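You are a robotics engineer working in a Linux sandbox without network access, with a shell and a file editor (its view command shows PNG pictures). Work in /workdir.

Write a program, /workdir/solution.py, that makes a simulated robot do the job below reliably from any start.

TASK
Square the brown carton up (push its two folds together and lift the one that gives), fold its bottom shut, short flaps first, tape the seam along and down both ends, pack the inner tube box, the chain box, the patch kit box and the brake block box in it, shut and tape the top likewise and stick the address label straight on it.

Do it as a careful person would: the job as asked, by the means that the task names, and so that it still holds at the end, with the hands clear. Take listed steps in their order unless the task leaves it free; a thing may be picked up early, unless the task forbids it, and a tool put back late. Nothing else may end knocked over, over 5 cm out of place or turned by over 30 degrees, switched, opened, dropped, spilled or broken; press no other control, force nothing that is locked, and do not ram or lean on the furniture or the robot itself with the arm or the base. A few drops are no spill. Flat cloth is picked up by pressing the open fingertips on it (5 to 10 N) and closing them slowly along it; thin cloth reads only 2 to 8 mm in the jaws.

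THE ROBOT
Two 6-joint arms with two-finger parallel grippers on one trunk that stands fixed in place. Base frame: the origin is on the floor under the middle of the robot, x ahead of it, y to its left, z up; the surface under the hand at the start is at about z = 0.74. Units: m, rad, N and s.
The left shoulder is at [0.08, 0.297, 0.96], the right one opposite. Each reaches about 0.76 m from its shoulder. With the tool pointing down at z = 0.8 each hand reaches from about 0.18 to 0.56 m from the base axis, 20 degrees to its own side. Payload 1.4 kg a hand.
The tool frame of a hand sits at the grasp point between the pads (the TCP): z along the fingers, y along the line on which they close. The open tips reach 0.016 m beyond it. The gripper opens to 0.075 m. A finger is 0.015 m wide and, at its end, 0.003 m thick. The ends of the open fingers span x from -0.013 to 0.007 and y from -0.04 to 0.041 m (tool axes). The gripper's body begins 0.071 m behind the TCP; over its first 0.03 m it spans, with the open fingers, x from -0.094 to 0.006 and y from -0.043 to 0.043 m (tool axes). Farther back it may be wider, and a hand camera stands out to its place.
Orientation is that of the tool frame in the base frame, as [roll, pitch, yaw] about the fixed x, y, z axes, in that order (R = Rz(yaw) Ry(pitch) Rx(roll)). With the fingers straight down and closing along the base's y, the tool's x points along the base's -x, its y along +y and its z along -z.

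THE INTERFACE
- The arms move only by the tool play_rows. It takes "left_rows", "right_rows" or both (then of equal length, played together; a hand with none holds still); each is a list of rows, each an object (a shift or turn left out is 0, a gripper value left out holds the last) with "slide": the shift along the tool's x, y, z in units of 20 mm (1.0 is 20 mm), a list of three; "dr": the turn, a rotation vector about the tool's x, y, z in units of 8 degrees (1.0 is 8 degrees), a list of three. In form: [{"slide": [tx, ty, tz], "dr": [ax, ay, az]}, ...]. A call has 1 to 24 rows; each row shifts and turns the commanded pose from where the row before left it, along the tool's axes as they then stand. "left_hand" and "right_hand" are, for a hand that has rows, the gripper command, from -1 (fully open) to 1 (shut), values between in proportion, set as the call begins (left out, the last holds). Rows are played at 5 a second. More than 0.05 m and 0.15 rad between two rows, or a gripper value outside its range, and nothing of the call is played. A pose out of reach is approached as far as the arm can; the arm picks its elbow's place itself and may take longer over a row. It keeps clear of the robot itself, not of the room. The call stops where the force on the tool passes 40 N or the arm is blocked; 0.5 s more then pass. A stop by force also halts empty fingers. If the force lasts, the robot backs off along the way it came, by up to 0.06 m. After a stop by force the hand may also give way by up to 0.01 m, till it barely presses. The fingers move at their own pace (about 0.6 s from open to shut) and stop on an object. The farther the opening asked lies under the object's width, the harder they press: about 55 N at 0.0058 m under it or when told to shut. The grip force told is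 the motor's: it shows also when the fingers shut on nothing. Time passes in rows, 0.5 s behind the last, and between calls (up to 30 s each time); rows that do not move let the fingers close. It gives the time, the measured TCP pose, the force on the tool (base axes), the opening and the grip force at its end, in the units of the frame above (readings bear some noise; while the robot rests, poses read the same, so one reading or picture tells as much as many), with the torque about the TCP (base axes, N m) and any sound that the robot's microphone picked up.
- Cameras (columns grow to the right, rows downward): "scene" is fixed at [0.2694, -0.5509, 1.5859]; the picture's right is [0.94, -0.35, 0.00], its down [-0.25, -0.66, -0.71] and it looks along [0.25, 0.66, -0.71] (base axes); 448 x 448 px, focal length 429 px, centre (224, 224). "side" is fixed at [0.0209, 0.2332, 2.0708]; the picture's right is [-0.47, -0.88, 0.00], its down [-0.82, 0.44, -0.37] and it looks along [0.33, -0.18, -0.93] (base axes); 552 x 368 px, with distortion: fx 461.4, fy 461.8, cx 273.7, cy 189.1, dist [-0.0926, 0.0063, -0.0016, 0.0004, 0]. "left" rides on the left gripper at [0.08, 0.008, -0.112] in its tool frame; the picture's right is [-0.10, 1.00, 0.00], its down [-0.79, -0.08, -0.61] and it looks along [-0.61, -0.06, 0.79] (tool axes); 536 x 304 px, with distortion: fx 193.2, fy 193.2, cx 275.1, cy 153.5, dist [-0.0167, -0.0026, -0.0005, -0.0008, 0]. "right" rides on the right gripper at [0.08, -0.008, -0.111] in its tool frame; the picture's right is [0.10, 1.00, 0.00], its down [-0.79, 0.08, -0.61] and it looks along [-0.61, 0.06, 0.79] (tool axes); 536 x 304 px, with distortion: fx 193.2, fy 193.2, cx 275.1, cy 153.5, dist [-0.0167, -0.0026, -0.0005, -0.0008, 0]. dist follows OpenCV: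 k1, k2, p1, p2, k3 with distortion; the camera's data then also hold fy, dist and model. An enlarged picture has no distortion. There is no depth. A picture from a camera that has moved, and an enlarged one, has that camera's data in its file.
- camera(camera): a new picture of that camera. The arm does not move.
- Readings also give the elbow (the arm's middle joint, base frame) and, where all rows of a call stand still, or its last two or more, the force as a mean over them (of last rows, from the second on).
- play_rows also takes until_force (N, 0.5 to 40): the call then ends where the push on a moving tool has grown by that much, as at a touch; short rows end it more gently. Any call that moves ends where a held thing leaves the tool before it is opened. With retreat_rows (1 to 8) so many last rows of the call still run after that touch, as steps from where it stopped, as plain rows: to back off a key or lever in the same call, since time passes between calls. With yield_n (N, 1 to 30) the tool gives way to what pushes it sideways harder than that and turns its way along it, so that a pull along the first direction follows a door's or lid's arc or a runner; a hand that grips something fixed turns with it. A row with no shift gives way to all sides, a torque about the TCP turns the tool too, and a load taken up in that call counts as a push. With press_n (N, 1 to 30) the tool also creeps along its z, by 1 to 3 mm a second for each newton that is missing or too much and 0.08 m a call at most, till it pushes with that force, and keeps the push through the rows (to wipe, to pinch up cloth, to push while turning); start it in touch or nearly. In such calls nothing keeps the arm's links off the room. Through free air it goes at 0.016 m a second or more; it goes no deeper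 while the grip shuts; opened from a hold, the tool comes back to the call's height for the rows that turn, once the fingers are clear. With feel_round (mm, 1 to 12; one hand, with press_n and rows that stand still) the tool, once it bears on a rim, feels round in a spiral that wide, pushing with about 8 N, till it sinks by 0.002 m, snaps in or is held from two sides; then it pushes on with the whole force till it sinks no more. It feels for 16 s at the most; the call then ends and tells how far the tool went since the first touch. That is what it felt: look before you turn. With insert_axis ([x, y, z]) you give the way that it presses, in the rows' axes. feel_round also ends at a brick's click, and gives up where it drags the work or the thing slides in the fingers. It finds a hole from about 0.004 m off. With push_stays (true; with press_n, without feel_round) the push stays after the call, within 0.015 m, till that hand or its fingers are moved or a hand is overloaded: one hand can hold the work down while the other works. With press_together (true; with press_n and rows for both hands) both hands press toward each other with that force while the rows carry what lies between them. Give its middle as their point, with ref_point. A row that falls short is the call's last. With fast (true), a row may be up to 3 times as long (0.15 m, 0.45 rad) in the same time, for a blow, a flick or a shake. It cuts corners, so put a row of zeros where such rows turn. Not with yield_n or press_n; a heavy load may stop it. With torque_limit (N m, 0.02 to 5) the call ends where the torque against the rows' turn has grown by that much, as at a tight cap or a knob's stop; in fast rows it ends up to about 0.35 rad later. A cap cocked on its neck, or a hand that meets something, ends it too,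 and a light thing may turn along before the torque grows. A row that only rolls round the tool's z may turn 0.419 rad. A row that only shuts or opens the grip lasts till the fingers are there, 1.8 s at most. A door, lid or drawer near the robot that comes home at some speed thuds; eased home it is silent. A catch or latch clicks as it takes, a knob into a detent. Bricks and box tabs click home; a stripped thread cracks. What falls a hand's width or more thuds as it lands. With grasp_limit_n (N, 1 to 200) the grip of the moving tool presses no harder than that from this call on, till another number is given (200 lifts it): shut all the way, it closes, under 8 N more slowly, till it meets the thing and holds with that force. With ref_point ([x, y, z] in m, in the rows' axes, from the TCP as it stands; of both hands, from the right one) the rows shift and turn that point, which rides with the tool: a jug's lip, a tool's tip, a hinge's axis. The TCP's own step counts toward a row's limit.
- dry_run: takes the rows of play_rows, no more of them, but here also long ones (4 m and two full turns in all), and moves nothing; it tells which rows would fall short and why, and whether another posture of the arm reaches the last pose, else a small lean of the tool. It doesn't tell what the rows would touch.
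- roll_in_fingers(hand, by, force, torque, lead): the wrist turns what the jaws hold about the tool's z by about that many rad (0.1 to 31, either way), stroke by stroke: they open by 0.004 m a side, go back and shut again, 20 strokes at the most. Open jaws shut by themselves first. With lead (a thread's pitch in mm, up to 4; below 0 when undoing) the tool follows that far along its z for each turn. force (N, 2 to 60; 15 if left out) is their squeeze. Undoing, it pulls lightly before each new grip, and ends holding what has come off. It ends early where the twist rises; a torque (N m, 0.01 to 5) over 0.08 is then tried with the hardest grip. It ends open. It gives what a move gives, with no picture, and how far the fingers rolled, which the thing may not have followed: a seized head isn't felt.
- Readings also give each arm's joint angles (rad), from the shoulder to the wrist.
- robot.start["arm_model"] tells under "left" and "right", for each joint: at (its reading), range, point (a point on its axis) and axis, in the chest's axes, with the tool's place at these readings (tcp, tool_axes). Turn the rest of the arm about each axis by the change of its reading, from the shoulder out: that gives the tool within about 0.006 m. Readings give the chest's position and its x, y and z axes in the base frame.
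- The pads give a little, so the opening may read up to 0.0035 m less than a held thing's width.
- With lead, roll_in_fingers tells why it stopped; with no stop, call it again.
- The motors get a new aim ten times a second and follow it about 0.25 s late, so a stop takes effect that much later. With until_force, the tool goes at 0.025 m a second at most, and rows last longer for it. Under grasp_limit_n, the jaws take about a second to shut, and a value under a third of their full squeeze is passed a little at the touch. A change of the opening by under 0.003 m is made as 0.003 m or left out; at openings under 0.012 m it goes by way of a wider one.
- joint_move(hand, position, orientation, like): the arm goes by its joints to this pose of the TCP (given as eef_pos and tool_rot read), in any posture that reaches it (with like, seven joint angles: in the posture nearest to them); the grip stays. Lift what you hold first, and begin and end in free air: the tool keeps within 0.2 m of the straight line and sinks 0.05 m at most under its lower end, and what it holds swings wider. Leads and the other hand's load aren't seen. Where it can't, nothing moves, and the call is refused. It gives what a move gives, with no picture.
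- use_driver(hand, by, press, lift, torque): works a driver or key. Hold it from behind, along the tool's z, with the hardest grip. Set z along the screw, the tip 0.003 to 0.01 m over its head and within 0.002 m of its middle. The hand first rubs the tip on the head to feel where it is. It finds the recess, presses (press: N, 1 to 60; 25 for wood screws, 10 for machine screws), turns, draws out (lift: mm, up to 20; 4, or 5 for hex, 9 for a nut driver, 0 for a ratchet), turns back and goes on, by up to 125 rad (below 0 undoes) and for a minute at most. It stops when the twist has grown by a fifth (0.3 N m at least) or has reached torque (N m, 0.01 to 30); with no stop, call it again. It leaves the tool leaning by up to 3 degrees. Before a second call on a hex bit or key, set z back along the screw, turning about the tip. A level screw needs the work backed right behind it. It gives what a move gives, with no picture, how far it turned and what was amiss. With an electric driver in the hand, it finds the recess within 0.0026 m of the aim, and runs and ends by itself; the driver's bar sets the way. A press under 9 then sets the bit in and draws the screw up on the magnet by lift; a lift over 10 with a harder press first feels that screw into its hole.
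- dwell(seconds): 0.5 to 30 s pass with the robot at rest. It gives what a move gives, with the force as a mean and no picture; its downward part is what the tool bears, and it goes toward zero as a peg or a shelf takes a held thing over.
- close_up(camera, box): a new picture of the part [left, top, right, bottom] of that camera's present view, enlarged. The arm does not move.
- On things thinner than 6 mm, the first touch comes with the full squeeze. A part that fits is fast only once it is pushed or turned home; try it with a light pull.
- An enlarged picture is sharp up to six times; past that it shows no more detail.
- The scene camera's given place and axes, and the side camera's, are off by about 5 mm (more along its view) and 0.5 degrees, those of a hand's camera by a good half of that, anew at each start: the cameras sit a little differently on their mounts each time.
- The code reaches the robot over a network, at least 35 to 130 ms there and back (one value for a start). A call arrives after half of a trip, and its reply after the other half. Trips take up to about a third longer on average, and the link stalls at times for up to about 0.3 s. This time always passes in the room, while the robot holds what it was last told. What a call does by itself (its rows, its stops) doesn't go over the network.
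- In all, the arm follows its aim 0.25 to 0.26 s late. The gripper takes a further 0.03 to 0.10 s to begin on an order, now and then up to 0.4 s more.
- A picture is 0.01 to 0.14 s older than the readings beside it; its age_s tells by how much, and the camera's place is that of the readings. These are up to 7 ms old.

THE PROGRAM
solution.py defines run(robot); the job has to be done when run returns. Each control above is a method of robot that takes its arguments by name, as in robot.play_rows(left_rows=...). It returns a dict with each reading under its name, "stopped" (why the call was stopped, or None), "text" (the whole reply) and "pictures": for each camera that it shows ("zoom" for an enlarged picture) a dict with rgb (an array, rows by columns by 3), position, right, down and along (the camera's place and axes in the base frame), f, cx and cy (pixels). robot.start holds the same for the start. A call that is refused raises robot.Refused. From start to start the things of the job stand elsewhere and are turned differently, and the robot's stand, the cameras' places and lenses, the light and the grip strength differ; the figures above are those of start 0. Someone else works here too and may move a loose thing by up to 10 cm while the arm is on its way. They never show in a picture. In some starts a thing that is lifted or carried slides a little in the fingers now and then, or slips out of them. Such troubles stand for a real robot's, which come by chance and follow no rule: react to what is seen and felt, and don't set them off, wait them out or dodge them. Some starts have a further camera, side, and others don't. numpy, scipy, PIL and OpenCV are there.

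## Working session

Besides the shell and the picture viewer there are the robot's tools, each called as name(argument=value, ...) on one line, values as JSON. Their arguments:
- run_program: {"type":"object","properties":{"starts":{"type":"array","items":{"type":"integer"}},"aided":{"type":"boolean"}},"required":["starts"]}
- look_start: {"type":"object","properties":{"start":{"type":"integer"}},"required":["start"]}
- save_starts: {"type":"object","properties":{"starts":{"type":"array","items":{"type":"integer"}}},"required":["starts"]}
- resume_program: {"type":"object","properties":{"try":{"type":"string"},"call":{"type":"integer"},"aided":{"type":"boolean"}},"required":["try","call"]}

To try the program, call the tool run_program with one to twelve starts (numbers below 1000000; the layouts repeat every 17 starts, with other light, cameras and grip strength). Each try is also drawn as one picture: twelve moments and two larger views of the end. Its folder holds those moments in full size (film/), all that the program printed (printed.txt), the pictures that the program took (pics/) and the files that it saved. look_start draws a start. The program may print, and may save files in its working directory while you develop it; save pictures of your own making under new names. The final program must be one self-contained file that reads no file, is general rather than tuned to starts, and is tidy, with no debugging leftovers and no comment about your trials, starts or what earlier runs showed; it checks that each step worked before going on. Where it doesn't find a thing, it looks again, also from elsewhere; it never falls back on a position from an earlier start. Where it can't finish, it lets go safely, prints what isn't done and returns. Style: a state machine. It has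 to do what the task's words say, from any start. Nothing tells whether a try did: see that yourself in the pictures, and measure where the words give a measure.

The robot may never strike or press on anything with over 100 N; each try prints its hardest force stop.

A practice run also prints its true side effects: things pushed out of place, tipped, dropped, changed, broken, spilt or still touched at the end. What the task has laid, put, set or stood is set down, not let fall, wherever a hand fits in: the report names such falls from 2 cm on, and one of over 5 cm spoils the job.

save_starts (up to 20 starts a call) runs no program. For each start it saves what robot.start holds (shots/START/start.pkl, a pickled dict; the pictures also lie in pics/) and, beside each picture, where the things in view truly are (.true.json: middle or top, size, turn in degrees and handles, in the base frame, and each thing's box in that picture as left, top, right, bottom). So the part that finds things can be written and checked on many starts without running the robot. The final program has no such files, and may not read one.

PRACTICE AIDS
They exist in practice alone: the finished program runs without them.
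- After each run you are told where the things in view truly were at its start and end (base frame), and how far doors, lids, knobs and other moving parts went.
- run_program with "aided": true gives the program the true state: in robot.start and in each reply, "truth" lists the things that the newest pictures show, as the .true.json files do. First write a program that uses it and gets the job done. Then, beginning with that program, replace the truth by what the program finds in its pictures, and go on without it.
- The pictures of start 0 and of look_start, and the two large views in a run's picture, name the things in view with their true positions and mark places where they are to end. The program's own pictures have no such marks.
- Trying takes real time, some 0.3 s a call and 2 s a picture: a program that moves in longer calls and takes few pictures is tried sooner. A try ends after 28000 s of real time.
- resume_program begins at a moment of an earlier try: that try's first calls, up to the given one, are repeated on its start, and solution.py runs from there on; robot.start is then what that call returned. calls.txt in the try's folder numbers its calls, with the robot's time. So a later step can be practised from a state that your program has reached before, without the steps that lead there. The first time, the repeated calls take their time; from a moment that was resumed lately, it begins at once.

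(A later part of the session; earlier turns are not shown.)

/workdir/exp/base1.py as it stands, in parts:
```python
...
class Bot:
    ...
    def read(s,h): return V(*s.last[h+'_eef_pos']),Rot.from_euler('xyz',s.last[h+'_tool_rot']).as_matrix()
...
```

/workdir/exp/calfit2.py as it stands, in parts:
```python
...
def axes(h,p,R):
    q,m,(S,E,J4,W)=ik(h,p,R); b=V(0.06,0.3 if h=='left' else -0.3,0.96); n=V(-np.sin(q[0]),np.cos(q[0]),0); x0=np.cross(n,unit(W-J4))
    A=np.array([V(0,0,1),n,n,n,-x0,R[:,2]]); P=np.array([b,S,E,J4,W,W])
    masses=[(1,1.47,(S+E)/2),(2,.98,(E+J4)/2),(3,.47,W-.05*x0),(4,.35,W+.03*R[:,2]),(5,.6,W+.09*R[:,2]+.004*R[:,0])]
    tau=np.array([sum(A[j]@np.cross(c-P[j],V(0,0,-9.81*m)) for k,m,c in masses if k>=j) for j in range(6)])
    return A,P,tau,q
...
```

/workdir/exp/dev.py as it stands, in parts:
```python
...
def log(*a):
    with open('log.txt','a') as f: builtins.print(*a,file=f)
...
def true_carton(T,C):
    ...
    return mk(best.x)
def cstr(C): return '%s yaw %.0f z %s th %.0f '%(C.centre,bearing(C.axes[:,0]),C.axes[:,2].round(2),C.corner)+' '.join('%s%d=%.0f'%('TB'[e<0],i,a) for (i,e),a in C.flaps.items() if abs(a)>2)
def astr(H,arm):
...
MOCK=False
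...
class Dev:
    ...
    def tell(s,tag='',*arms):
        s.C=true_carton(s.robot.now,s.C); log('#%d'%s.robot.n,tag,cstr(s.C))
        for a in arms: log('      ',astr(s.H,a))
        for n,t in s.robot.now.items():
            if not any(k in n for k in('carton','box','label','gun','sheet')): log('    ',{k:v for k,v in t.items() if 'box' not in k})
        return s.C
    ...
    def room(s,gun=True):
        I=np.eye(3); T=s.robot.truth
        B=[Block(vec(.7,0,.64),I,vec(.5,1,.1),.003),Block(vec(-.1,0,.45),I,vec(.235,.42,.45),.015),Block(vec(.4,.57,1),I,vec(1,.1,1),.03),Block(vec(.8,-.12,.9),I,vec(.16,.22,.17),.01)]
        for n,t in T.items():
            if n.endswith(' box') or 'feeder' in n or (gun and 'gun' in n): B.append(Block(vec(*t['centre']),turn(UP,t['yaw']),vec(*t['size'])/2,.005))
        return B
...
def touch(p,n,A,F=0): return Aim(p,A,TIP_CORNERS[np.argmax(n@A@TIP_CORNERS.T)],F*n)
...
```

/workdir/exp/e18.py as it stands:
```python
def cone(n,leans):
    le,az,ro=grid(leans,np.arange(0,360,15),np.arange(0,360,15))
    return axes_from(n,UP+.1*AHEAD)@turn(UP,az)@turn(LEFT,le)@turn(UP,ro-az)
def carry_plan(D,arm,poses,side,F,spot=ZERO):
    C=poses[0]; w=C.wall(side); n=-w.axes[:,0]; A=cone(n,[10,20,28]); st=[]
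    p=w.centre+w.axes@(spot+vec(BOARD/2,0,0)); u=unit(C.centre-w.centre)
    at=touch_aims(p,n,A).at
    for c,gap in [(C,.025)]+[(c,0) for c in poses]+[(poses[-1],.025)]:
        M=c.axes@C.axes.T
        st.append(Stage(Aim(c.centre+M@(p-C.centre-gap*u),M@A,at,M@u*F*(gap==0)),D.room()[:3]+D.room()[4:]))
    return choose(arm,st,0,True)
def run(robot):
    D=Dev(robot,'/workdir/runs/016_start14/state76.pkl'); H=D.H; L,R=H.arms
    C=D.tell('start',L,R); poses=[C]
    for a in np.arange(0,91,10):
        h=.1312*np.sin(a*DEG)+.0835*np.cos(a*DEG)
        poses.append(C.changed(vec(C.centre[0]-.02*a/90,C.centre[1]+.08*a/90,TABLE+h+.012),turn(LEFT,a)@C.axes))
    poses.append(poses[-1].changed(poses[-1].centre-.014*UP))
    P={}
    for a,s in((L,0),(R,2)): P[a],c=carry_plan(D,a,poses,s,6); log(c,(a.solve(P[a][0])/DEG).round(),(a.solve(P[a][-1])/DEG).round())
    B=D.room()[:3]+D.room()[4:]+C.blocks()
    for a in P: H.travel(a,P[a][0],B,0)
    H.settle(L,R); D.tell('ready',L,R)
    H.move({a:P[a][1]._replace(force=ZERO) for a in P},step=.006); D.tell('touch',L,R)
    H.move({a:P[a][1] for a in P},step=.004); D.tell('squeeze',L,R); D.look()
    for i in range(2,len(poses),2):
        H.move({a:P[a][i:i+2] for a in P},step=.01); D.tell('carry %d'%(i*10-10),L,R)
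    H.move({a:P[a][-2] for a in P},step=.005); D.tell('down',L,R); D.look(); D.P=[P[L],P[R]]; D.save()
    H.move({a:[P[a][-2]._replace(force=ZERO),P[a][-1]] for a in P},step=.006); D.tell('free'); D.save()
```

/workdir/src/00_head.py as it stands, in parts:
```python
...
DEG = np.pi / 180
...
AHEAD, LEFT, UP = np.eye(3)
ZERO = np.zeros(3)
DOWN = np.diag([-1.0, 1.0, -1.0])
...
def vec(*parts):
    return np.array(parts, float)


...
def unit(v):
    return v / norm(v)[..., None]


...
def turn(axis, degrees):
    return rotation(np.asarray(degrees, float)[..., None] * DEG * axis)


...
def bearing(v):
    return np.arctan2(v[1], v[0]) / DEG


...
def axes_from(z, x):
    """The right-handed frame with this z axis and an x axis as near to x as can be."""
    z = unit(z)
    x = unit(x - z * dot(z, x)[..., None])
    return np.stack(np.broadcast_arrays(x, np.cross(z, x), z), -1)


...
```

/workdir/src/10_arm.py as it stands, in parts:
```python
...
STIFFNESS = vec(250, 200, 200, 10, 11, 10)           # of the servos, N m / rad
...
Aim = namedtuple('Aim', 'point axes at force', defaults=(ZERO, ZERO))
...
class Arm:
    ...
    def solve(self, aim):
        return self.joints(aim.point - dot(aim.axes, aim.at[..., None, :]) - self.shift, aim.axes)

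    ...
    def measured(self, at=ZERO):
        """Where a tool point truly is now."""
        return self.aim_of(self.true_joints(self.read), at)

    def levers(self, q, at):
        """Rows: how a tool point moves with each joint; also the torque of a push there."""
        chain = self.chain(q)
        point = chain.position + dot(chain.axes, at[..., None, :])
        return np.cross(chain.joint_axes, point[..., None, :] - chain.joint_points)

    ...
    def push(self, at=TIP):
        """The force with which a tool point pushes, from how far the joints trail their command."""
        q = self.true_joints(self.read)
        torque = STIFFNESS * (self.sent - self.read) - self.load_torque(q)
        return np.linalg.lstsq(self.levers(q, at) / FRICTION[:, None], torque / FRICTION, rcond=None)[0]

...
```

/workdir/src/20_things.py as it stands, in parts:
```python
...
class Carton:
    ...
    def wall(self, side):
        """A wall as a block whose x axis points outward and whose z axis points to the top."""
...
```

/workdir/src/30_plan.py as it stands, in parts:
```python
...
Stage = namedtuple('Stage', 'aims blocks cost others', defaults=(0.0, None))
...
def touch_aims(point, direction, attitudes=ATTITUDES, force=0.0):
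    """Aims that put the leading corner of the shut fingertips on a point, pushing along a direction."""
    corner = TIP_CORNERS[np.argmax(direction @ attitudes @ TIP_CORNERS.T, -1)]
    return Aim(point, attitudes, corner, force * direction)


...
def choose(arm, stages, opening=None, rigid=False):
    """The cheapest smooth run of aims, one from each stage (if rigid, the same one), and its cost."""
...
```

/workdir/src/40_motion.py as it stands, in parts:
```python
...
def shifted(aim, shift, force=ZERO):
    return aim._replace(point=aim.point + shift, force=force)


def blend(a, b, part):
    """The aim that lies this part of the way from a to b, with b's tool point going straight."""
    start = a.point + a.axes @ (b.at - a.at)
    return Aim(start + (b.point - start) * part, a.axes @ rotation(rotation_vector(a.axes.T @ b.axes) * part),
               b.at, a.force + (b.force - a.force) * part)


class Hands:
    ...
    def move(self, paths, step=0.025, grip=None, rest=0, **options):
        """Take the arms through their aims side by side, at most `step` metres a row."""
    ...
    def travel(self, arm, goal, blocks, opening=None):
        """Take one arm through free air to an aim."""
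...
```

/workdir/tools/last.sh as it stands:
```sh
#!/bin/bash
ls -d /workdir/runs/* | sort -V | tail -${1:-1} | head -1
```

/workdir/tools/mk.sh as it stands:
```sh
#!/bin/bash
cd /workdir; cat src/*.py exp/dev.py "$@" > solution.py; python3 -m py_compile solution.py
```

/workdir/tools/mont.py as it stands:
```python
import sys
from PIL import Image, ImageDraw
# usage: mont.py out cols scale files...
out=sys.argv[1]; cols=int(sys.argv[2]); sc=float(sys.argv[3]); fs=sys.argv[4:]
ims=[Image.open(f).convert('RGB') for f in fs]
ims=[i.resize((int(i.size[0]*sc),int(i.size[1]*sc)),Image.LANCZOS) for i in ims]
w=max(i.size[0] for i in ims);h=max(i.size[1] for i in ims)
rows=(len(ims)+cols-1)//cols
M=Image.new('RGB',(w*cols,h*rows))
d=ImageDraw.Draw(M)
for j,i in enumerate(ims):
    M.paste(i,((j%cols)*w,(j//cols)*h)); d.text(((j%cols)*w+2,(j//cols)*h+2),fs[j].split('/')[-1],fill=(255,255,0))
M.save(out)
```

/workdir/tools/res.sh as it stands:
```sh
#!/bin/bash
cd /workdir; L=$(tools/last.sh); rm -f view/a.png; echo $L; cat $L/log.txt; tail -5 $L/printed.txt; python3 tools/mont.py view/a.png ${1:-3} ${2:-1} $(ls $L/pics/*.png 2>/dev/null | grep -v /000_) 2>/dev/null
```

resume_program(try="016_start14", call=76, aided=true)

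```text
start 14: the program ran to its end; ended at 172 s after 18 calls; force stops 0; side effects: none; picture: runs/048_start14/film.png
truly, at the start (base frame, m): brown carton middle [0.4, -0.04, 0.742], turned -90.0 degrees; inner tube box middle [0.32, 0.155, 0.761], turned 2.0 degrees; brown carton inside top [0.355, -0.04, 0.823], turned -90.0 degrees; chain box middle [0.298, 0.248, 0.755], turned 59.0 degrees; patch kit box middle [0.45, 0.15, 0.752], turned -93.0 degrees; brake block box middle [0.423, 0.265, 0.755], turned -76.0 degrees; address label middle [0.575, 0.19, 0.815], turned -90.0 degrees; brown carton left bottom flap middle [0.313, -0.01, 0.748], turned to 0.0 degrees (shut 90.0, open 0.0); brown carton front bottom flap middle [0.309, -0.04, 0.742], turned to 0.0 degrees (shut 90.0, open 0.0); brown carton back bottom flap middle [0.309, -0.2, 0.751], turned to 0.0 degrees (shut 90.0, open 0.0); brown carton left wall middle [0.4, -0.01, 0.748], turned to 2.0 degrees (shut 90.0, open 0.0); brown carton right bottom flap middle [0.312, -0.23, 0.745], turned to -0.0 degrees (shut 90.0, open 0.0); brown carton back wall middle [0.4, -0.2, 0.751], turned to 178.0 degrees (shut 90.0, open 0.0); brown carton right wall middle [0.4, -0.23, 0.745], turned to 2.0 degrees (shut 90.0, open 0.0); brown carton left top flap middle [0.487, -0.01, 0.748], turned to 0.0 degrees (shut 90.0, open 0.0); brown carton front top flap middle [0.491, -0.04, 0.742], turned to 0.0 degrees (shut 90.0, open 0.0)
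truly, at the end (base frame, m): brown carton middle [0.403, -0.007, 0.742], turned -91.0 degrees; inner tube box middle [0.32, 0.155, 0.761], turned 2.0 degrees; brown carton inside top [0.358, -0.006, 0.823], turned -91.0 degrees; chain box middle [0.298, 0.248, 0.755], turned 59.0 degrees; patch kit box middle [0.45, 0.15, 0.752], turned -93.0 degrees; brake block box middle [0.423, 0.265, 0.755], turned -76.0 degrees; address label middle [0.575, 0.19, 0.815], turned -90.0 degrees; brown carton left wall middle [0.404, 0.083, 0.821], turned to 73.9 degrees (shut 90.0, open 0.0); brown carton right wall middle [0.401, -0.141, 0.82], turned to 73.9 degrees (shut 90.0, open 0.0); brown carton left bottom flap middle [0.316, 0.084, 0.821], turned to 0.0 degrees (shut 90.0, open 0.0); brown carton right bottom flap middle [0.314, -0.14, 0.82], turned to 0.1 degrees (shut 90.0, open 0.0); brown carton left top flap middle [0.491, 0.082, 0.821], turned to 0.0 degrees (shut 90.0, open 0.0); brown carton right top flap middle [0.488, -0.142, 0.82], turned to -0.0 degrees (shut 90.0, open 0.0); brown carton back wall middle [0.402, -0.051, 0.899], turned to 106.1 degrees (shut 90.0, open 0.0); brown carton back bottom flap middle [0.311, -0.05, 0.899], turned to 0.0 degrees (shut 90.0, open 0.0); brown carton back top flap middle [0.493, -0.052, 0.899], turned to 0.0 degrees (shut 90.0, open 0.0)
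truly, parts that move: brown carton left bottom flap turns from 90 (shut) to 0 (open) degrees: 0 at the start, 0 to 0 on the way, 0 at the end; brown carton front bottom flap turns from 90 (shut) to 0 (open) degrees: 0 at the start, 0 to 0.2 on the way, 0.2 at the end; brown carton back bottom flap turns from 90 (shut) to 0 (open) degrees: 0 at the start, 0 to 0 on the way, 0 at the end; brown carton left wall turns from 90 (shut) to 0 (open) degrees: 2 at the start, 2 to 85.8 on the way, 73.9 at the end; brown carton right bottom flap turns from 90 (shut) to 0 (open) degrees: -0 at the start, -0 to 0.1 on the way, 0.1 at the end; brown carton back wall turns from 90 (shut) to 0 (open) degrees: 178 at the start, 94.2 to 178 on the way, 106.1 at the end; brown carton right wall turns from 90 (shut) to 0 (open) degrees: 2 at the start, 2 to 85.8 on the way, 73.9 at the end; brown carton left top flap turns from 90 (shut) to 0 (open) degrees: 0 at the start, 0 to 0 on the way, 0 at the end
```

```bash
cd /workdir; tools/res.sh 4 .7
```

```text
/workdir/runs/048_start14
#76 start [ 0.41  -0.122  0.823] yaw 88 z [ 1.   -0.03 -0.  ] th 86 
       l [0.41  0.16  0.934] err [0 0 0] dq [ 0.2 -0.3  0.   0.4  0.4  0.5] F [0.3 1.8 2.7] w 0.0000
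       r [ 0.41  -0.337  0.894] err [0 0 0] dq [-0.   0.1 -0.2  0.6 -0.  -0.4] F [-0.2 -0.3  0.7] w 0.0000
0.0 [-18.  44. 134. -59. -46. -84.] [ -4.  52.  96.  70. -63. -72.]
0.6551333686198577 [-23.  41. 118.  14.  78. -19.] [-8. 55. 86. 79. 58. 26.]
#81 ready [ 0.41  -0.122  0.823] yaw 88 z [ 1.   -0.03 -0.  ] th 86 
       l [0.414 0.016 0.825] err [-1  0  0] dq [-0.1  0.2  0.1 -0.5 -0.6 -0.4] F [-0.3 -0.7  0.5] w 0.0000
       r [ 0.406 -0.261  0.823] err [ 0 -1  1] dq [-0.2  0.1  0.4 -0.9 -0.6  0.4] F [-0.5 -2.  -0.1] w 0.0000
#82 touch [ 0.41  -0.122  0.823] yaw 88 z [ 1.   -0.03  0.  ] th 86 
       l [ 0.414 -0.009  0.824] err [0 0 0] dq [-0.   0.4 -0.2 -1.2  0.4 -1.1] F [ 1.1 -1.6  0.4] w 0.0000
       r [ 0.404 -0.235  0.822] err [-2  1 -1] dq [ 0.  -0.  -0.2 -1.4 -0.6  1.1] F [2.3 0.7 0.2] w 0.0000
#83 squeeze [ 0.409 -0.122  0.824] yaw 88 z [ 1.   -0.04  0.  ] th 85 
       l [ 0.414 -0.011  0.828] err [ 1 -2  4] dq [-0.4 -0.  -0.2 -1.7 -2.1 -1. ] F [-0.8 -4.4  1.5] w 0.0000
       r [ 0.403 -0.233  0.823] err [-4  2  0] dq [0.3 0.3 0.4 0.1 2.6 1.8] F [0.4 4.7 1.6] w 0.0000
#86 carry 10 [ 0.408 -0.111  0.842] yaw 87 z [ 1.   -0.05 -0.  ] th 71 
       l [ 0.41  -0.006  0.865] err [-2 -6  8] dq [ 0.2 -0.4 -0.1  2.  -1.  -0.6] F [-1.5  4.2  0.9] w 0.0000
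       r [ 0.4   -0.222  0.861] err [-3  5  4] dq [ 0.1 -0.3 -0.   1.3 -0.3  1.3] F [-1.1  0.5 -0.1] w 0.0000
#87 carry 30 [ 0.409 -0.083  0.838] yaw 88 z [ 1.   -0.04  0.  ] th 68 
       l [0.406 0.013 0.895] err [ 0 -6  7] dq [ 0.3 -0.3 -0.5  2.5 -1.2 -0.1] F [-1.7  5.1  1.3] w 0.0000
       r [ 0.397 -0.204  0.896] err [-3  5  5] dq [ 0.1  0.1 -0.4  1.5 -0.   0.9] F [-1.1  0.3  0.2] w 0.0000
#88 carry 50 [ 0.403 -0.063  0.833] yaw 88 z [ 1.   -0.04  0.  ] th 74 
       l [0.403 0.032 0.91 ] err [ 1 -4  6] dq [ 0.   0.3 -0.3  1.8 -1.   0.8] F [-2.2  2.3  0.5] w 0.0000
       r [ 0.395 -0.186  0.913] err [-1  5  5] dq [ 0.1  0.4 -0.3  1.3 -0.1  1. ] F [-0.8  0.9  0. ] w 0.0000
#89 carry 70 [ 0.399 -0.051  0.838] yaw 89 z [ 1.   -0.02 -0.  ] th 76 
       l [0.398 0.05  0.91 ] err [ 2 -4  9] dq [-0.1  0.7 -0.7  2.4  0.2  1.4] F [-3.1  1.6  0. ] w 0.0000
       r [ 0.392 -0.168  0.911] err [0 5 3] dq [-0.1  0.5 -0.3  1.4  0.2  0.8] F [-0.5 -0.8  0.9] w 0.0000
#90 carry 90 [ 0.398 -0.031  0.836] yaw 88 z [ 1.   -0.04 -0.  ] th 70 
       l [0.395 0.067 0.889] err [ 4 -4  9] dq [ 0.   0.6 -0.5  1.2  0.6  0.8] F [-1.5  1.3  0.3] w 0.0000
       r [ 0.39  -0.151  0.89 ] err [1 4 3] dq [-0.   0.2  0.1  0.8  0.3  0.8] F [0.  0.  0.5] w 0.0000
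#91 down [ 0.398 -0.033  0.835] yaw 88 z [ 1.   -0.04  0.  ] th 69 
       l [0.396 0.068 0.874] err [ 5 -4  9] dq [-0.1  0.5 -0.2 -0.5  0.4  0.6] F [-0.2 -0.6 -0.6] w 0.0000
       r [ 0.389 -0.151  0.874] err [0 4 2] dq [-0.   0.6 -0.2 -0.1  0.4  0.2] F [ 0.6  0.3 -0.2] w 0.0000
saved 93
#94 free [ 0.402 -0.029  0.82 ] yaw 89 z [ 1.   -0.01  0.  ] th 74 
saved 94
```

```bash
cd /workdir; python3 - <<'E'
s=open('/workdir/exp/dev.py').read()
s=s.replace("'%s yaw %.0f z %s th %.0f '%(C.centre,bearing(C.axes[:,0]),","'%s yaw %.0f/%.0f z %s th %.0f '%(C.centre,bearing(C.axes[:,0]),np.arcsin(C.axes[2,0])/DEG,")
s+='''def inwall(C,side,arm):
    f=C.wall(side); m=arm.measured(arm.aim.at); return '%s lean %.0f F %.1f'%(np.round((m.point-f.centre)@f.axes*1e3).astype(int),np.arccos(-m.axes[:,2]@f.axes[:,0])/DEG,-arm.push()@f.axes[:,0])
'''
open('/workdir/exp/dev.py','w').write(s)
s=open('/workdir/exp/e18.py').read()
s=s.replace("[10,20,28]","[24,29,34]").replace("""        st.append(Stage(Aim(c.centre+M@(p-C.centre-gap*u),M@A,at,M@u*F*(gap==0)),D.room()[:3]+D.room()[4:]))""","""        aims=Aim(c.centre+M@(p-C.centre-gap*u),M@A,at,M@u*F*(gap==0))
        give=((arm.levers(arm.solve(aims),at)@(M@u))**2/STIFFNESS).sum(-1)
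        st.append(Stage(aims,D.room()[:3]+D.room()[4:],.002/give))""").replace("poses,s,6)","poses,s,8)")
s=s.replace("""    for i in range(2,len(poses),2):
        H.move({a:P[a][i:i+2] for a in P},step=.01); D.tell('carry %d'%(i*10-10),L,R)""","""    for i in range(2,len(poses)):
        H.move({a:P[a][i] for a in P},step=.006); c=D.tell('carry %d'%(i*10-20)); log('     ',inwall(c,0,L),inwall(c,2,R))""")
open('/workdir/exp/e18.py','w').write(s)
E
tools/mk.sh exp/e18.py;  python3 tools/mock.py runs/016_start14/state76.pkl | grep -v "^  \|^#"
```

```text
1.9216812760054065 [-34.  34. 149. -67. -26.  88.] [-11.  45.  84.  78. -61.  96.]
3.663276888320704 [-24.  36. 142. -50.  77.  -3.] [-6. 46. 89. 67. 54. 14.]
mock ok: 20 calls 125 rows ~39 s, cpu 1.0
```

resume_program(try="016_start14", call=76, aided=true)

```text
start 14: the program ran to its end; ended at 186 s after 24 calls; force stops 0; side effects: spares carton back is still touched; picture: runs/049_start14/film.png
truly, at the start (base frame, m): brown carton middle [0.4, -0.04, 0.742], turned -90.0 degrees; inner tube box middle [0.32, 0.155, 0.761], turned 2.0 degrees; brown carton inside top [0.355, -0.04, 0.823], turned -90.0 degrees; chain box middle [0.298, 0.248, 0.755], turned 59.0 degrees; patch kit box middle [0.45, 0.15, 0.752], turned -93.0 degrees; brake block box middle [0.423, 0.265, 0.755], turned -76.0 degrees; address label middle [0.575, 0.19, 0.815], turned -90.0 degrees; brown carton left bottom flap middle [0.313, -0.01, 0.748], turned to 0.0 degrees (shut 90.0, open 0.0); brown carton front bottom flap middle [0.309, -0.04, 0.742], turned to 0.0 degrees (shut 90.0, open 0.0); brown carton back bottom flap middle [0.309, -0.2, 0.751], turned to 0.0 degrees (shut 90.0, open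 0.0); brown carton left wall middle [0.4, -0.01, 0.748], turned to 2.0 degrees (shut 90.0, open 0.0); brown carton right bottom flap middle [0.312, -0.23, 0.745], turned to -0.0 degrees (shut 90.0, open 0.0); brown carton back wall middle [0.4, -0.2, 0.751], turned to 178.0 degrees (shut 90.0, open 0.0); brown carton right wall middle [0.4, -0.23, 0.745], turned to 2.0 degrees (shut 90.0, open 0.0); brown carton left top flap middle [0.487, -0.01, 0.748], turned to 0.0 degrees (shut 90.0, open 0.0); brown carton front top flap middle [0.491, -0.04, 0.742], turned to 0.0 degrees (shut 90.0, open 0.0)
truly, at the end (base frame, m): brown carton middle [0.401, -0.047, 0.742], turned -95.0 degrees; inner tube box middle [0.32, 0.155, 0.761], turned 2.0 degrees; brown carton inside top [0.357, -0.043, 0.823], turned -95.0 degrees; chain box middle [0.298, 0.248, 0.755], turned 59.0 degrees; patch kit box middle [0.45, 0.15, 0.752], turned -93.0 degrees; brake block box middle [0.423, 0.265, 0.755], turned -76.0 degrees; address label middle [0.575, 0.19, 0.815], turned -90.0 degrees; brown carton back wall middle [0.396, -0.1, 0.896], turned to 109.4 degrees (shut 90.0, open 0.0); brown carton left wall middle [0.409, 0.038, 0.82], turned to 70.6 degrees (shut 90.0, open 0.0); brown carton right wall middle [0.388, -0.185, 0.819], turned to 70.6 degrees (shut 90.0, open 0.0); brown carton left bottom flap middle [0.322, 0.046, 0.82], turned to 0.0 degrees (shut 90.0, open 0.0); brown carton back top flap middle [0.487, -0.108, 0.896], turned to 0.1 degrees (shut 90.0, open 0.0); brown carton right top flap middle [0.475, -0.193, 0.818], turned to -0.0 degrees (shut 90.0, open 0.0); brown carton back bottom flap middle [0.305, -0.091, 0.896], turned to 0.1 degrees (shut 90.0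, open 0.0); brown carton right bottom flap middle [0.301, -0.176, 0.818], turned to 0.0 degrees (shut 90.0, open 0.0); brown carton left top flap middle [0.496, 0.03, 0.82], turned to 0.0 degrees (shut 90.0, open 0.0)
truly, parts that move: brown carton left bottom flap turns from 90 (shut) to 0 (open) degrees: 0 at the start, 0 to 0 on the way, 0 at the end; brown carton front bottom flap turns from 90 (shut) to 0 (open) degrees: 0 at the start, 0 to 0.2 on the way, 0.2 at the end; brown carton back bottom flap turns from 90 (shut) to 0 (open) degrees: 0 at the start, 0 to 0.1 on the way, 0.1 at the end; brown carton left wall turns from 90 (shut) to 0 (open) degrees: 2 at the start, 2 to 85.8 on the way, 70.6 at the end; brown carton right bottom flap turns from 90 (shut) to 0 (open) degrees: -0 at the start, -0 to 0.1 on the way, 0 at the end; brown carton back wall turns from 90 (shut) to 0 (open) degrees: 178 at the start, 94.2 to 178 on the way, 109.4 at the end; brown carton right wall turns from 90 (shut) to 0 (open) degrees: 2 at the start, 2 to 85.8 on the way, 70.6 at the end; brown carton left top flap turns from 90 (shut) to 0 (open) degrees: 0 at the start, 0 to 0 on the way, 0 at the end
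```

```bash
cd /workdir; tools/res.sh 4 .7 | tail -34
```

```text
       l [0.413 0.016 0.824] err [-1  0  0] dq [-0.1 -0.2 -0.   0.6 -0.5  0.7] F [-0.3 -0.6 -0.2] w 0.0000
       r [ 0.407 -0.261  0.823] err [ 2 -1  0] dq [-0.3  0.1 -0.1 -0.5 -0.6 -0. ] F [-1.3 -3.5  0.5] w 0.0000
#83 touch [ 0.41  -0.122  0.824] yaw 88/0 z [ 1.   -0.03  0.  ] th 86 
       l [ 0.414 -0.009  0.823] err [ 0  0 -1] dq [-0.1 -0.1 -0.1  1.1  0.5 -0.8] F [ 2.1 -2.  -2.2] w 0.0000
       r [ 0.405 -0.236  0.822] err [-1  0 -1] dq [ 0.1  0.6  0.2 -2.3 -0.9  1.5] F [2.9 2.5 0.6] w 0.0000
#84 squeeze [ 0.409 -0.123  0.824] yaw 88/0 z [ 1.   -0.04 -0.  ] th 85 
       l [ 0.414 -0.016  0.833] err [ 1 -7  9] dq [-0.5 -0.5 -0.2 -2.5 -5.5  0.7] F [-4.8 -2.6  3. ] w 0.0000
       r [ 0.402 -0.233  0.824] err [-4  3  1] dq [0.6 0.3 0.2 2.4 3.6 0.9] F [-1.   7.1 -0.9] w 0.0000
#87 carry 0 [ 0.406 -0.115  0.826] yaw 87/-6 z [ 1.   -0.05  0.  ] th 57 
      [ 0 42 -2] lean 26 F 0.2 [ 2  0 -3] lean 44 F 1.8
#88 carry 10 [ 0.403 -0.105  0.84 ] yaw 87/-12 z [ 1.   -0.05  0.  ] th 56 
      [ 1 67 -1] lean 20 F -6.6 [ 2 -2 -5] lean 43 F -1.5
#89 carry 20 [ 0.403 -0.097  0.848] yaw 87/-15 z [ 1.   -0.05 -0.  ] th 57 
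      [ 2 79 -2] lean 18 F -4.8 [ 1 -8 -6] lean 41 F 0.7
#90 carry 30 [ 0.4   -0.077  0.842] yaw 85/-12 z [ 1.   -0.08 -0.  ] th 60 
      [-3 96  0] lean 16 F -4.3 [  1 -38   1] lean 43 F 0.8
#91 carry 40 [ 0.4   -0.066  0.822] yaw 85/0 z [ 1.   -0.09  0.  ] th 76 
      [-14 103  -4] lean 17 F -2.7 [-12 -92   1] lean 40 F -1.3
#92 carry 50 [ 0.4   -0.066  0.822] yaw 85/0 z [ 1.   -0.09  0.  ] th 76 
      [ -3 104  -4] lean 16 F -1.3 [-21 -97   0] lean 42 F -0.7
#93 carry 60 [ 0.4   -0.066  0.822] yaw 85/0 z [ 1.   -0.09  0.  ] th 76 
      [  5 101  -7] lean 16 F -2.5 [-29 -96  -1] lean 43 F -0.1
#94 carry 70 [ 0.4   -0.066  0.822] yaw 85/0 z [ 1.   -0.09  0.  ] th 76 
      [12 95 -9] lean 16 F -2.7 [-38 -92  -1] lean 44 F -1.4
#95 carry 80 [ 0.4   -0.066  0.822] yaw 85/0 z [ 1.   -0.09  0.  ] th 76 
      [ 19  82 -12] lean 17 F -2.1 [-44 -82  -2] lean 45 F -0.7
#96 carry 90 [ 0.4   -0.059  0.823] yaw 85/0 z [ 1.   -0.09 -0.  ] th 81 
      [ 11  68 -14] lean 20 F -2.5 [-44 -91   1] lean 36 F 0.6
#97 down [ 0.401 -0.056  0.823] yaw 85/-0 z [ 1.   -0.09 -0.  ] th 84 
       l [0.398 0.053 0.878] err [  7 -18  13] dq [ 0.3  0.7 -0.5  0.6 -0.7  1.3] F [1.3 1.5 1.5] w 0.0000
       r [ 0.397 -0.136  0.922] err [ 7 20 49] dq [  0.1   1.2   0.6  -4.4 -10.1  -0.5] F [ -0.6   1.5 -11.4] w 0.0000
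saved 99
#100 free [ 0.399 -0.073  0.819] yaw 85/0 z [ 1.   -0.09 -0.  ] th 71 
saved 100
```

```bash
cd /workdir; python3 - <<'E'
s=open('/workdir/exp/e18.py').read()
s=s.replace("A=cone(n,[24,29,34]);","A=cone(n,[32,35]); A=A[np.abs(A[:,:,0]@n+.05)<.2];").replace("poses,s,8)","poses,s,9)").replace(".002/give",".001/give")
open('/workdir/exp/e18.py','w').write(s)
s=open('/workdir/exp/dev.py').read()
s=s.replace("'%s lean %.0f F %.1f'%(np.round((m.point-f.centre)@f.axes*1e3).astype(int),","'%s az %.0f lean %.0f F %.1f'%(np.round((m.point-f.centre)@f.axes*1e3).astype(int),bearing(-f.axes[:,0]@m.axes),")
open('/workdir/exp/dev.py','w').write(s)
E
tools/mk.sh exp/e18.py;  python3 tools/mock.py runs/016_start14/state76.pkl | grep -v "^  \|^#"
```

```text
1.6203998457649154 [-24.  30. 138. -49. -33. -27.] [ -8.  59.  75.  79. -58. -18.]
1.9599675748415515 [-24.  35. 143. -52.  76.  -1.] [-6. 45. 89. 67. 53. 14.]
mock ok: 19 calls 110 rows ~35 s, cpu 0.8
```

resume_program(try="016_start14", call=76, aided=true)

```text
start 14: the program ran to its end; ended at 180 s after 21 calls; force stops 0; side effects: spares carton back is still touched; picture: runs/050_start14/film.png
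truly, at the start (base frame, m): brown carton middle [0.4, -0.04, 0.742], turned -90.0 degrees; inner tube box middle [0.32, 0.155, 0.761], turned 2.0 degrees; brown carton inside top [0.355, -0.04, 0.823], turned -90.0 degrees; chain box middle [0.298, 0.248, 0.755], turned 59.0 degrees; patch kit box middle [0.45, 0.15, 0.752], turned -93.0 degrees; brake block box middle [0.423, 0.265, 0.755], turned -76.0 degrees; address label middle [0.575, 0.19, 0.815], turned -90.0 degrees; brown carton left bottom flap middle [0.313, -0.01, 0.748], turned to 0.0 degrees (shut 90.0, open 0.0); brown carton front bottom flap middle [0.309, -0.04, 0.742], turned to 0.0 degrees (shut 90.0, open 0.0); brown carton back bottom flap middle [0.309, -0.2, 0.751], turned to 0.0 degrees (shut 90.0, open 0.0); brown carton left wall middle [0.4, -0.01, 0.748], turned to 2.0 degrees (shut 90.0, open 0.0); brown carton right bottom flap middle [0.312, -0.23, 0.745], turned to -0.0 degrees (shut 90.0, open 0.0); brown carton back wall middle [0.4, -0.2, 0.751], turned to 178.0 degrees (shut 90.0, open 0.0); brown carton right wall middle [0.4, -0.23, 0.745], turned to 2.0 degrees (shut 90.0, open 0.0); brown carton left top flap middle [0.487, -0.01, 0.748], turned to 0.0 degrees (shut 90.0, open 0.0); brown carton front top flap middle [0.491, -0.04, 0.742], turned to 0.0 degrees (shut 90.0, open 0.0)
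truly, at the end (base frame, m): brown carton middle [0.331, 0.005, 0.742], turned -85.0 degrees; inner tube box middle [0.32, 0.155, 0.761], turned 2.0 degrees; brown carton inside top [0.287, 0.001, 0.823], turned -85.0 degrees; chain box middle [0.298, 0.248, 0.755], turned 59.0 degrees; patch kit box middle [0.449, 0.16, 0.752], turned -93.0 degrees; brake block box middle [0.423, 0.265, 0.755], turned -76.0 degrees; address label middle [0.575, 0.19, 0.815], turned -90.0 degrees; brown carton left top flap middle [0.413, 0.07, 0.804], turned to 1.5 degrees (shut 90.0, open 0.0); brown carton right wall middle [0.347, -0.159, 0.802], turned to 48.2 degrees (shut 90.0, open 0.0); brown carton right top flap middle [0.434, -0.151, 0.802], turned to -0.0 degrees (shut 90.0, open 0.0); brown carton left wall middle [0.326, 0.063, 0.805], turned to 48.2 degrees (shut 90.0, open 0.0); brown carton back wall middle [0.341, -0.101, 0.865], turned to 131.8 degrees (shut 90.0, open 0.0); brown carton back top flap middle [0.432, -0.092, 0.864], turned to 1.5 degrees (shut 90.0, open 0.0); brown carton front top flap middle [0.422, 0.014, 0.742], turned to 1.0 degrees (shut 90.0, open 0.0); brown carton right bottom flap middle [0.26, -0.167, 0.802], turned to 0.1 degrees (shut 90.0, open 0.0); brown carton back bottom flap middle [0.25, -0.109, 0.865], turned to 0.2 degrees (shut 90.0, open 0.0)
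truly, parts that move: brown carton left bottom flap turns from 90 (shut) to 0 (open) degrees: 0 at the start, 0 to 0 on the way, 0 at the end; brown carton front bottom flap turns from 90 (shut) to 0 (open) degrees: 0 at the start, 0 to 0.2 on the way, 0.2 at the end; brown carton back bottom flap turns from 90 (shut) to 0 (open) degrees: 0 at the start, 0 to 0.2 on the way, 0.2 at the end; brown carton left wall turns from 90 (shut) to 0 (open) degrees: 2 at the start, 2 to 85.8 on the way, 48.2 at the end; brown carton right bottom flap turns from 90 (shut) to 0 (open) degrees: -0 at the start, -0 to 0.1 on the way, 0.1 at the end; brown carton back wall turns from 90 (shut) to 0 (open) degrees: 178 at the start, 94.2 to 178 on the way, 131.8 at the end; brown carton right wall turns from 90 (shut) to 0 (open) degrees: 2 at the start, 2 to 85.8 on the way, 48.2 at the end; brown carton left top flap turns from 90 (shut) to 0 (open) degrees: 0 at the start, 0 to 1.6 on the way, 1.5 at the end
```

```bash
cd /workdir; tools/res.sh 4 .7 | tail -30
```

```text
       r [ 0.405 -0.235  0.823] err [-1  1  0] dq [-0.   0.3  0.2 -1.5 -0.9  0.9] F [1.5 0.4 0.4] w 0.0000
#81 squeeze [ 0.41  -0.122  0.824] yaw 87/0 z [ 1.   -0.04  0.  ] th 86 
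       l [ 0.416 -0.012  0.828] err [ 3 -3  4] dq [-0.6 -0.5 -0.3 -3.5 -4.6 -2.1] F [-1.9 -5.9  2.8] w 0.0000
       r [ 0.403 -0.231  0.823] err [-3  5  0] dq [0.3 0.2 0.4 2.1 4.7 1.3] F [-4.  3.  1.] w 0.0000
#84 carry 0 [ 0.409 -0.121  0.834] yaw 87/0 z [ 1.   -0.05 -0.01] th 86 
      [-2  4  1] az -73 lean 35 F 4.9 [-2  0 -2] az 75 lean 33 F 4.7
#85 carry 10 [ 0.409 -0.113  0.858] yaw 87/-0 z [ 0.99 -0.06 -0.15] th 86 
      [-1  4  2] az -72 lean 36 F 1.1 [-2  0 -2] az 77 lean 32 F 5.5
#86 carry 20 [ 0.406 -0.104  0.875] yaw 87/-1 z [ 0.94 -0.05 -0.33] th 86 
      [-1  5  1] az -74 lean 36 F 1.5 [-2  0 -2] az 76 lean 33 F 3.9
#87 carry 30 [ 0.403 -0.094  0.89 ] yaw 87/-1 z [ 0.87 -0.06 -0.49] th 85 
      [-1  3  1] az -71 lean 36 F 4.6 [-2  0 -1] az 78 lean 33 F 3.4
#88 carry 40 [ 0.369 -0.076  0.847] yaw 96/-13 z [ 0.99  0.11 -0.  ] th 66 
      [-2 88 45] az -98 lean 21 F 0.0 [  0 -38   9] az 68 lean 46 F 0.2
#89 carry 50 [ 0.344 -0.044  0.819] yaw 94/-0 z [ 1.    0.06 -0.  ] th 69 
      [ -9 108  62] az -107 lean 13 F -2.3 [ -12 -106   36] az 72 lean 51 F 0.3
#90 carry 60 [ 0.344 -0.044  0.819] yaw 94/-0 z [ 1.    0.06 -0.  ] th 69 
      [  0 106  61] az -119 lean 15 F -0.6 [ -21 -105   38] az 68 lean 52 F -0.1
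#91 carry 70 [ 0.344 -0.044  0.819] yaw 94/-0 z [ 1.    0.06 -0.  ] th 69 
      [ 7 97 59] az -124 lean 19 F -1.4 [ -29 -100   38] az 64 lean 52 F -1.0
#92 carry 80 [ 0.344 -0.044  0.819] yaw 94/-0 z [ 1.    0.06 -0.  ] th 69 
      [12 87 59] az -126 lean 22 F -1.5 [-33 -88  38] az 60 lean 52 F -0.5
#93 carry 90 [ 0.344 -0.042  0.819] yaw 94/0 z [ 1.    0.06 -0.  ] th 70 
      [11 72 60] az -123 lean 26 F -2.2 [-37 -82  41] az 54 lean 48 F 0.4
#94 down [ 0.344 -0.04   0.82 ] yaw 94/0 z [ 1.    0.06 -0.  ] th 72 T1=5
       l [0.395 0.061 0.877] err [  5 -10  12] dq [ 0.   0.3  0.  -1.1 -0.7  0.4] F [ 1.2 -0.7 -0.4] w 0.0000
       r [ 0.393 -0.139  0.908] err [ 4 16 35] dq [ 0.3  0.6  0.8 -4.2 -5.9 -0.1] F [ 0.1  4.5 -8.5] w 0.0000
saved 96
#97 free [ 0.336 -0.048  0.804] yaw 95/0 z [ 1.    0.09 -0.  ] th 48 
saved 97
```

```bash
cd /workdir; python3 - <<'E'
s=open('/workdir/exp/e18.py').read()
s=s.replace("""        H.move({a:P[a][i] for a in P},step=.006); c=D.tell('carry %d'%(i*10-20)); log('     ',inwall(c,0,L),inwall(c,2,R))""","""      for f in([.2,.4,.6,.8,1] if i==6 else[1]):
        H.move({a:blend(P[a][i-1],P[a][i],f) for a in P},step=.006); c=D.tell('carry %d'%(i*10-30+10*f)); log('     ',inwall(c,0,L),inwall(c,2,R),*[((a.sent-a.read)/DEG).round(1) for a in P])
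        if c.corner<78: return""")
open('/workdir/exp/e18.py','w').write(s)
E
tools/mk.sh exp/e18.py; grep -n "" runs/050_start14/calls.txt | tail -12 | cut -c1-150
```

```text
86:86 164.1 s play_rows
87:87 165.8 s play_rows
88:88 167.6 s play_rows
89:89 169.3 s play_rows
90:90 170.9 s play_rows
91:91 172.6 s play_rows
92:92 174.3 s play_rows
93:93 176.0 s play_rows
94:94 177.3 s play_rows
95:95 177.4 s close_up
96:96 177.5 s close_up
97:97 179.8 s play_rows
```

resume_program(try="016_start14", call=76, aided=true)

```text
start 14: the program ran to its end; ended at 162 s after 9 calls; force stops 0; side effects: spares carton right is still touched; spares carton left is still touched; picture: runs/051_start14/film.png
truly, at the start (base frame, m): brown carton middle [0.4, -0.04, 0.742], turned -90.0 degrees; inner tube box middle [0.32, 0.155, 0.761], turned 2.0 degrees; brown carton inside top [0.355, -0.04, 0.823], turned -90.0 degrees; chain box middle [0.298, 0.248, 0.755], turned 59.0 degrees; patch kit box middle [0.45, 0.15, 0.752], turned -93.0 degrees; brake block box middle [0.423, 0.265, 0.755], turned -76.0 degrees; address label middle [0.575, 0.19, 0.815], turned -90.0 degrees; brown carton left bottom flap middle [0.313, -0.01, 0.748], turned to 0.0 degrees (shut 90.0, open 0.0); brown carton front bottom flap middle [0.309, -0.04, 0.742], turned to 0.0 degrees (shut 90.0, open 0.0); brown carton back bottom flap middle [0.309, -0.2, 0.751], turned to 0.0 degrees (shut 90.0, open 0.0); brown carton left wall middle [0.4, -0.01, 0.748], turned to 2.0 degrees (shut 90.0, open 0.0); brown carton right bottom flap middle [0.312, -0.23, 0.745], turned to -0.0 degrees (shut 90.0, open 0.0); brown carton back wall middle [0.4, -0.2, 0.751], turned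 to 178.0 degrees (shut 90.0, open 0.0); brown carton right wall middle [0.4, -0.23, 0.745], turned to 2.0 degrees (shut 90.0, open 0.0); brown carton left top flap middle [0.487, -0.01, 0.748], turned to 0.0 degrees (shut 90.0, open 0.0); brown carton front top flap middle [0.491, -0.04, 0.742], turned to 0.0 degrees (shut 90.0, open 0.0)
truly, at the end (base frame, m): brown carton middle [0.407, -0.075, 0.754], turned -94.0 degrees; inner tube box middle [0.32, 0.155, 0.761], turned 2.0 degrees; brown carton inside top [0.363, -0.063, 0.835], turned -94.0 degrees; chain box middle [0.298, 0.248, 0.755], turned 59.0 degrees; patch kit box middle [0.45, 0.15, 0.752], turned -93.0 degrees; brake block box middle [0.423, 0.265, 0.755], turned -76.0 degrees; address label middle [0.575, 0.19, 0.815], turned -90.0 degrees; brown carton right wall middle [0.397, -0.223, 0.838], turned to 55.1 degrees (shut 90.0, open 0.0); brown carton left wall middle [0.412, -0.002, 0.815], turned to 55.1 degrees (shut 90.0, open 0.0); brown carton right bottom flap middle [0.31, -0.217, 0.837], turned to 0.1 degrees (shut 90.0, open 0.0); brown carton right top flap middle [0.484, -0.229, 0.837], turned to -0.0 degrees (shut 90.0, open 0.0); brown carton left bottom flap middle [0.325, 0.004, 0.815], turned to 0.0 degrees (shut 90.0, open 0.0); brown carton left top flap middle [0.499, -0.008, 0.815], turned to 0.0 degrees (shut 90.0, open 0.0); brown carton back wall middle [0.402, -0.151, 0.898], turned to 124.9 degrees (shut 90.0, open 0.0); brown carton back bottom flap middle [0.311, -0.144, 0.898], turned to 0.0 degrees (shut 90.0, open 0.0); brown carton back top flap middle [0.493, -0.157, 0.898], turned to 0.0 degrees (shut 90.0, open 0.0)
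truly, parts that move: brown carton left bottom flap turns from 90 (shut) to 0 (open) degrees: 0 at the start, 0 to 0 on the way, 0 at the end; brown carton front bottom flap turns from 90 (shut) to 0 (open) degrees: 0 at the start, 0 to 0.2 on the way, 0.2 at the end; brown carton back bottom flap turns from 90 (shut) to 0 (open) degrees: 0 at the start, 0 to 0 on the way, 0 at the end; brown carton left wall turns from 90 (shut) to 0 (open) degrees: 2 at the start, 2 to 85.8 on the way, 55.1 at the end; brown carton right bottom flap turns from 90 (shut) to 0 (open) degrees: -0 at the start, -0 to 0.1 on the way, 0.1 at the end; brown carton back wall turns from 90 (shut) to 0 (open) degrees: 178 at the start, 94.2 to 178 on the way, 124.9 at the end; brown carton right wall turns from 90 (shut) to 0 (open) degrees: 2 at the start, 2 to 85.8 on the way, 55.1 at the end; brown carton left top flap turns from 90 (shut) to 0 (open) degrees: 0 at the start, 0 to 0 on the way, 0 at the end
```

```bash
cd /workdir; tools/res.sh 4 .7 | tail -n +16
```

```text
#85 carry 0 [ 0.405 -0.113  0.826] yaw 86/-6 z [ 1.   -0.07 -0.  ] th 56 
      [ 1 40  1] az -25 lean 29 F -1.5 [ 3  1 -4] az 106 lean 44 F 2.3 [-0.1 -0.4 -0.1  0.2 -2.4 -1.3] [ 0.1 -0.   0.2 -0.1  2.8  1.6]
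```

```bash
cd /workdir; cat > exp/e17.py <<'E'
def run(robot):
    D=Dev(robot,None); H=D.H; L,R=H.arms
    tc=lambda:true_carton(D.robot.now,D.C) if not MOCK else D.C
    b=touch(vec(.4,-.16,.7515),-UP,turn(AHEAD,35)@DOWN)
    H.travel(R,shifted(b,.03*UP),D.room()[:3],0); H.move({R:[b,shifted(b,ZERO,-22*UP)]},step=.006)
    op=0
    for az in(0,45,75,-75,105,135):
      out=[]
      for lean in(15,25,35,42,50,60):
        if az<50 and lean>42: continue
        C=D.C=tc()
        nt=turn(UP,az)@turn(LEFT,lean)@UP
        A0=axes_from(-UP,AHEAD)@axes_from(nt,turn(UP,az+90)@AHEAD).T
        p=C.centre*vec(1,1,0)+vec(0,.1,.7495); o=unit((p-L.base)*vec(1,1,0)); d=np.cross(UP,o)
        att=turn(UP,np.arange(0,360,5))@A0; att=att[att[:,:,2]@o>np.sin(lean*DEG)*.9]
        (a,),cost=choose(L,[Stage(touch_aims(p,-UP,att),D.room()[:3],-9*att[:,:,2]@o)],op)
        if cost>40: out.append('%d:skip'%lean); continue
        H.travel(L,shifted(a,.02*UP),D.room()[:3],op); H.move({L:[shifted(a,-.001*UP),shifted(a,-.001*UP,-9*UP)]},step=.01)
        s='%d:'%lean
        for k in(1,-1):
            c0=D.C=tc(); m0=L.measured(a.at).point
            H.move({L:shifted(L.aim,ZERO,-9*UP+9*k*d)},step=.008)
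            c1=tc(); m1=L.measured(a.at).point; F=L.push(a.at)
            s+=' %d/%d %.1f/%.1f'%((c1.centre+c1.axes@c0.axes.T@(m0-c0.centre)-m0)@d*k*1e3,(m1-m0)@d*k*1e3,F@d*k,-F[2])
        out.append(s+' |')
        H.move({L:[shifted(L.aim,ZERO,-4*UP),shifted(L.aim,.025*UP)]})
      log('az',az,*out)
E
tools/mk.sh exp/e17.py; python3 tools/mock.py 14 | tail -1
```

```text
az 0 15: 0/39 0.0/0.0 0/83 0.0/0.0 | 25: 0/38 0.0/0.0 0/83 0.0/0.0 | 35: 0/38 0.0/0.0 0/83 0.0/0.0 | 42: 0/37 0.0/0.0 0/82 0.0/0.0 |Traceback (most recent call last):
  File "/workdir/tools/mock.py", line 32, in <module>
    r=R(); t=time.time(); run(r); print('mock ok: %d calls %d rows ~%.0f s, cpu %.1f'%(r.calls,r.rows,r.rows*.2+r.calls*.7,time.time()-t))
                          ~~~^^^
  File "/workdir/solution.py", line 664, in run
    H.move({L:[shifted(L.aim,ZERO,-4*UP),shifted(L.aim,.025*UP)]})
    ~~~~~~^^^^^^^^^^^^^^^^^^^^^^^^^^^^^^^^^^^^^^^^^^^^^^^^^^^^^^^^
  File "/workdir/solution.py", line 482, in move
    self.note(self.robot.play_rows(**rows, **options))
              ~~~~~~~~~~~~~~~~~~~~^^^^^^^^^^^^^^^^^^^
  File "/workdir/solution.py", line 536, in f
    try: r=getattr(s.r,name)(**k)
           ~~~~~~~~~~~~~~~~~^^^^^
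  File "/workdir/tools/mock.py", line 24, in play_rows
    assert norm(vec(*w['slide']))*.02<=.05 and norm(vec(*w['dr']))*8*DEG<=.15,w
           ^^^^^^^^^^^^^^^^^^^^^^^^^^^^^^^^^^^^^^^^^^^^^^^^^^^^^^^^^^^^^^^^^^
AssertionError: {'slide': [-1.8339132772278748, -0.12929431585991183, -0.007083710159815307], 'dr': [-0.09032698365835921, -1.037305918724509, 0.29003980694662207]}
```

run_program(starts=[14], aided=true)

```text
start 14: the program crashed; ended at 78 s after 42 calls; force stops 0; side effects: spares carton back is still touched; spares carton left is still touched; picture: runs/052_start14/film.png
truly, at the start (base frame, m): brown carton middle [0.4, -0.04, 0.742], turned -90.0 degrees; inner tube box middle [0.32, 0.155, 0.761], turned 2.0 degrees; brown carton inside top [0.355, -0.04, 0.823], turned -90.0 degrees; chain box middle [0.298, 0.248, 0.755], turned 59.0 degrees; patch kit box middle [0.45, 0.15, 0.752], turned -93.0 degrees; brake block box middle [0.423, 0.265, 0.755], turned -76.0 degrees; address label middle [0.575, 0.19, 0.815], turned -90.0 degrees; brown carton left bottom flap middle [0.313, -0.01, 0.748], turned to 0.0 degrees (shut 90.0, open 0.0); brown carton front bottom flap middle [0.309, -0.04, 0.742], turned to 0.0 degrees (shut 90.0, open 0.0); brown carton back bottom flap middle [0.309, -0.2, 0.751], turned to 0.0 degrees (shut 90.0, open 0.0); brown carton left wall middle [0.4, -0.01, 0.748], turned to 2.0 degrees (shut 90.0, open 0.0); brown carton right bottom flap middle [0.312, -0.23, 0.745], turned to -0.0 degrees (shut 90.0, open 0.0); brown carton back wall middle [0.4, -0.2, 0.751], turned to 178.0 degrees (shut 90.0, open 0.0); brown carton right wall middle [0.4, -0.23, 0.745], turned to 2.0 degrees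 (shut 90.0, open 0.0); brown carton left top flap middle [0.487, -0.01, 0.748], turned to 0.0 degrees (shut 90.0, open 0.0); brown carton front top flap middle [0.491, -0.04, 0.742], turned to 0.0 degrees (shut 90.0, open 0.0)
truly, at the end (base frame, m): brown carton middle [0.402, -0.039, 0.742], turned -90.0 degrees; inner tube box middle [0.32, 0.155, 0.761], turned 2.0 degrees; brown carton inside top [0.358, -0.039, 0.823], turned -90.0 degrees; chain box middle [0.298, 0.248, 0.755], turned 59.0 degrees; patch kit box middle [0.45, 0.15, 0.752], turned -93.0 degrees; brake block box middle [0.423, 0.265, 0.755], turned -76.0 degrees; address label middle [0.575, 0.19, 0.815], turned -90.0 degrees; brown carton left wall middle [0.402, -0.009, 0.748], turned to 2.0 degrees (shut 90.0, open 0.0); brown carton back wall middle [0.401, -0.199, 0.751], turned to 178.0 degrees (shut 90.0, open 0.0); brown carton right wall middle [0.401, -0.229, 0.745], turned to 2.0 degrees (shut 90.0, open 0.0); brown carton left bottom flap middle [0.315, -0.008, 0.748], turned to 0.0 degrees (shut 90.0, open 0.0); brown carton front bottom flap middle [0.311, -0.038, 0.742], turned to 0.0 degrees (shut 90.0, open 0.0); brown carton back top flap middle [0.492, -0.2, 0.751], turned to 0.0 degrees (shut 90.0, open 0.0); brown carton left top flap middle [0.49, -0.01, 0.748], turned to 0.0 degrees (shut 90.0, open 0.0); brown carton back bottom flap middle [0.31, -0.198, 0.751], turned to 0.0 degrees (shut 90.0, open 0.0); brown carton right top flap middle [0.488, -0.23, 0.745], turned to 0.0 degrees (shut 90.0, open 0.0)
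truly, parts that move: brown carton left bottom flap turns from 90 (shut) to 0 (open) degrees: 0 at the start, 0 to 0 on the way, 0 at the end; brown carton front bottom flap turns from 90 (shut) to 0 (open) degrees: 0 at the start, 0 to 0 on the way, 0 at the end; brown carton back bottom flap turns from 90 (shut) to 0 (open) degrees: 0 at the start, 0 to 0 on the way, 0 at the end; brown carton left wall turns from 90 (shut) to 0 (open) degrees: 2 at the start, 2 to 2 on the way, 2 at the end; brown carton right bottom flap turns from 90 (shut) to 0 (open) degrees: -0 at the start, -0 to -0 on the way, 0 at the end; brown carton back wall turns from 90 (shut) to 0 (open) degrees: 178 at the start, 178 to 178 on the way, 178 at the end; brown carton right wall turns from 90 (shut) to 0 (open) degrees: 2 at the start, 2 to 2 on the way, 2 at the end; brown carton left top flap turns from 90 (shut) to 0 (open) degrees: 0 at the start, 0 to 0 on the way, 0 at the end
Traceback (most recent call last):
  File "solution.py", line 664, in run
    H.move({L:[shifted(L.aim,ZERO,-4*UP),shifted(L.aim,.025*UP)]})
    ~~~~~~^^^^^^^^^^^^^^^^^^^^^^^^^^^^^^^^^^^^^^^^^^^^^^^^^^^^^^^^
  File "solution.py", line 489, in move
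    raise Trouble(f'a move was cut short: {fault}')
<run_path>.Trouble: a move was cut short: row 1 steps farther than a row can; nothing moved
```

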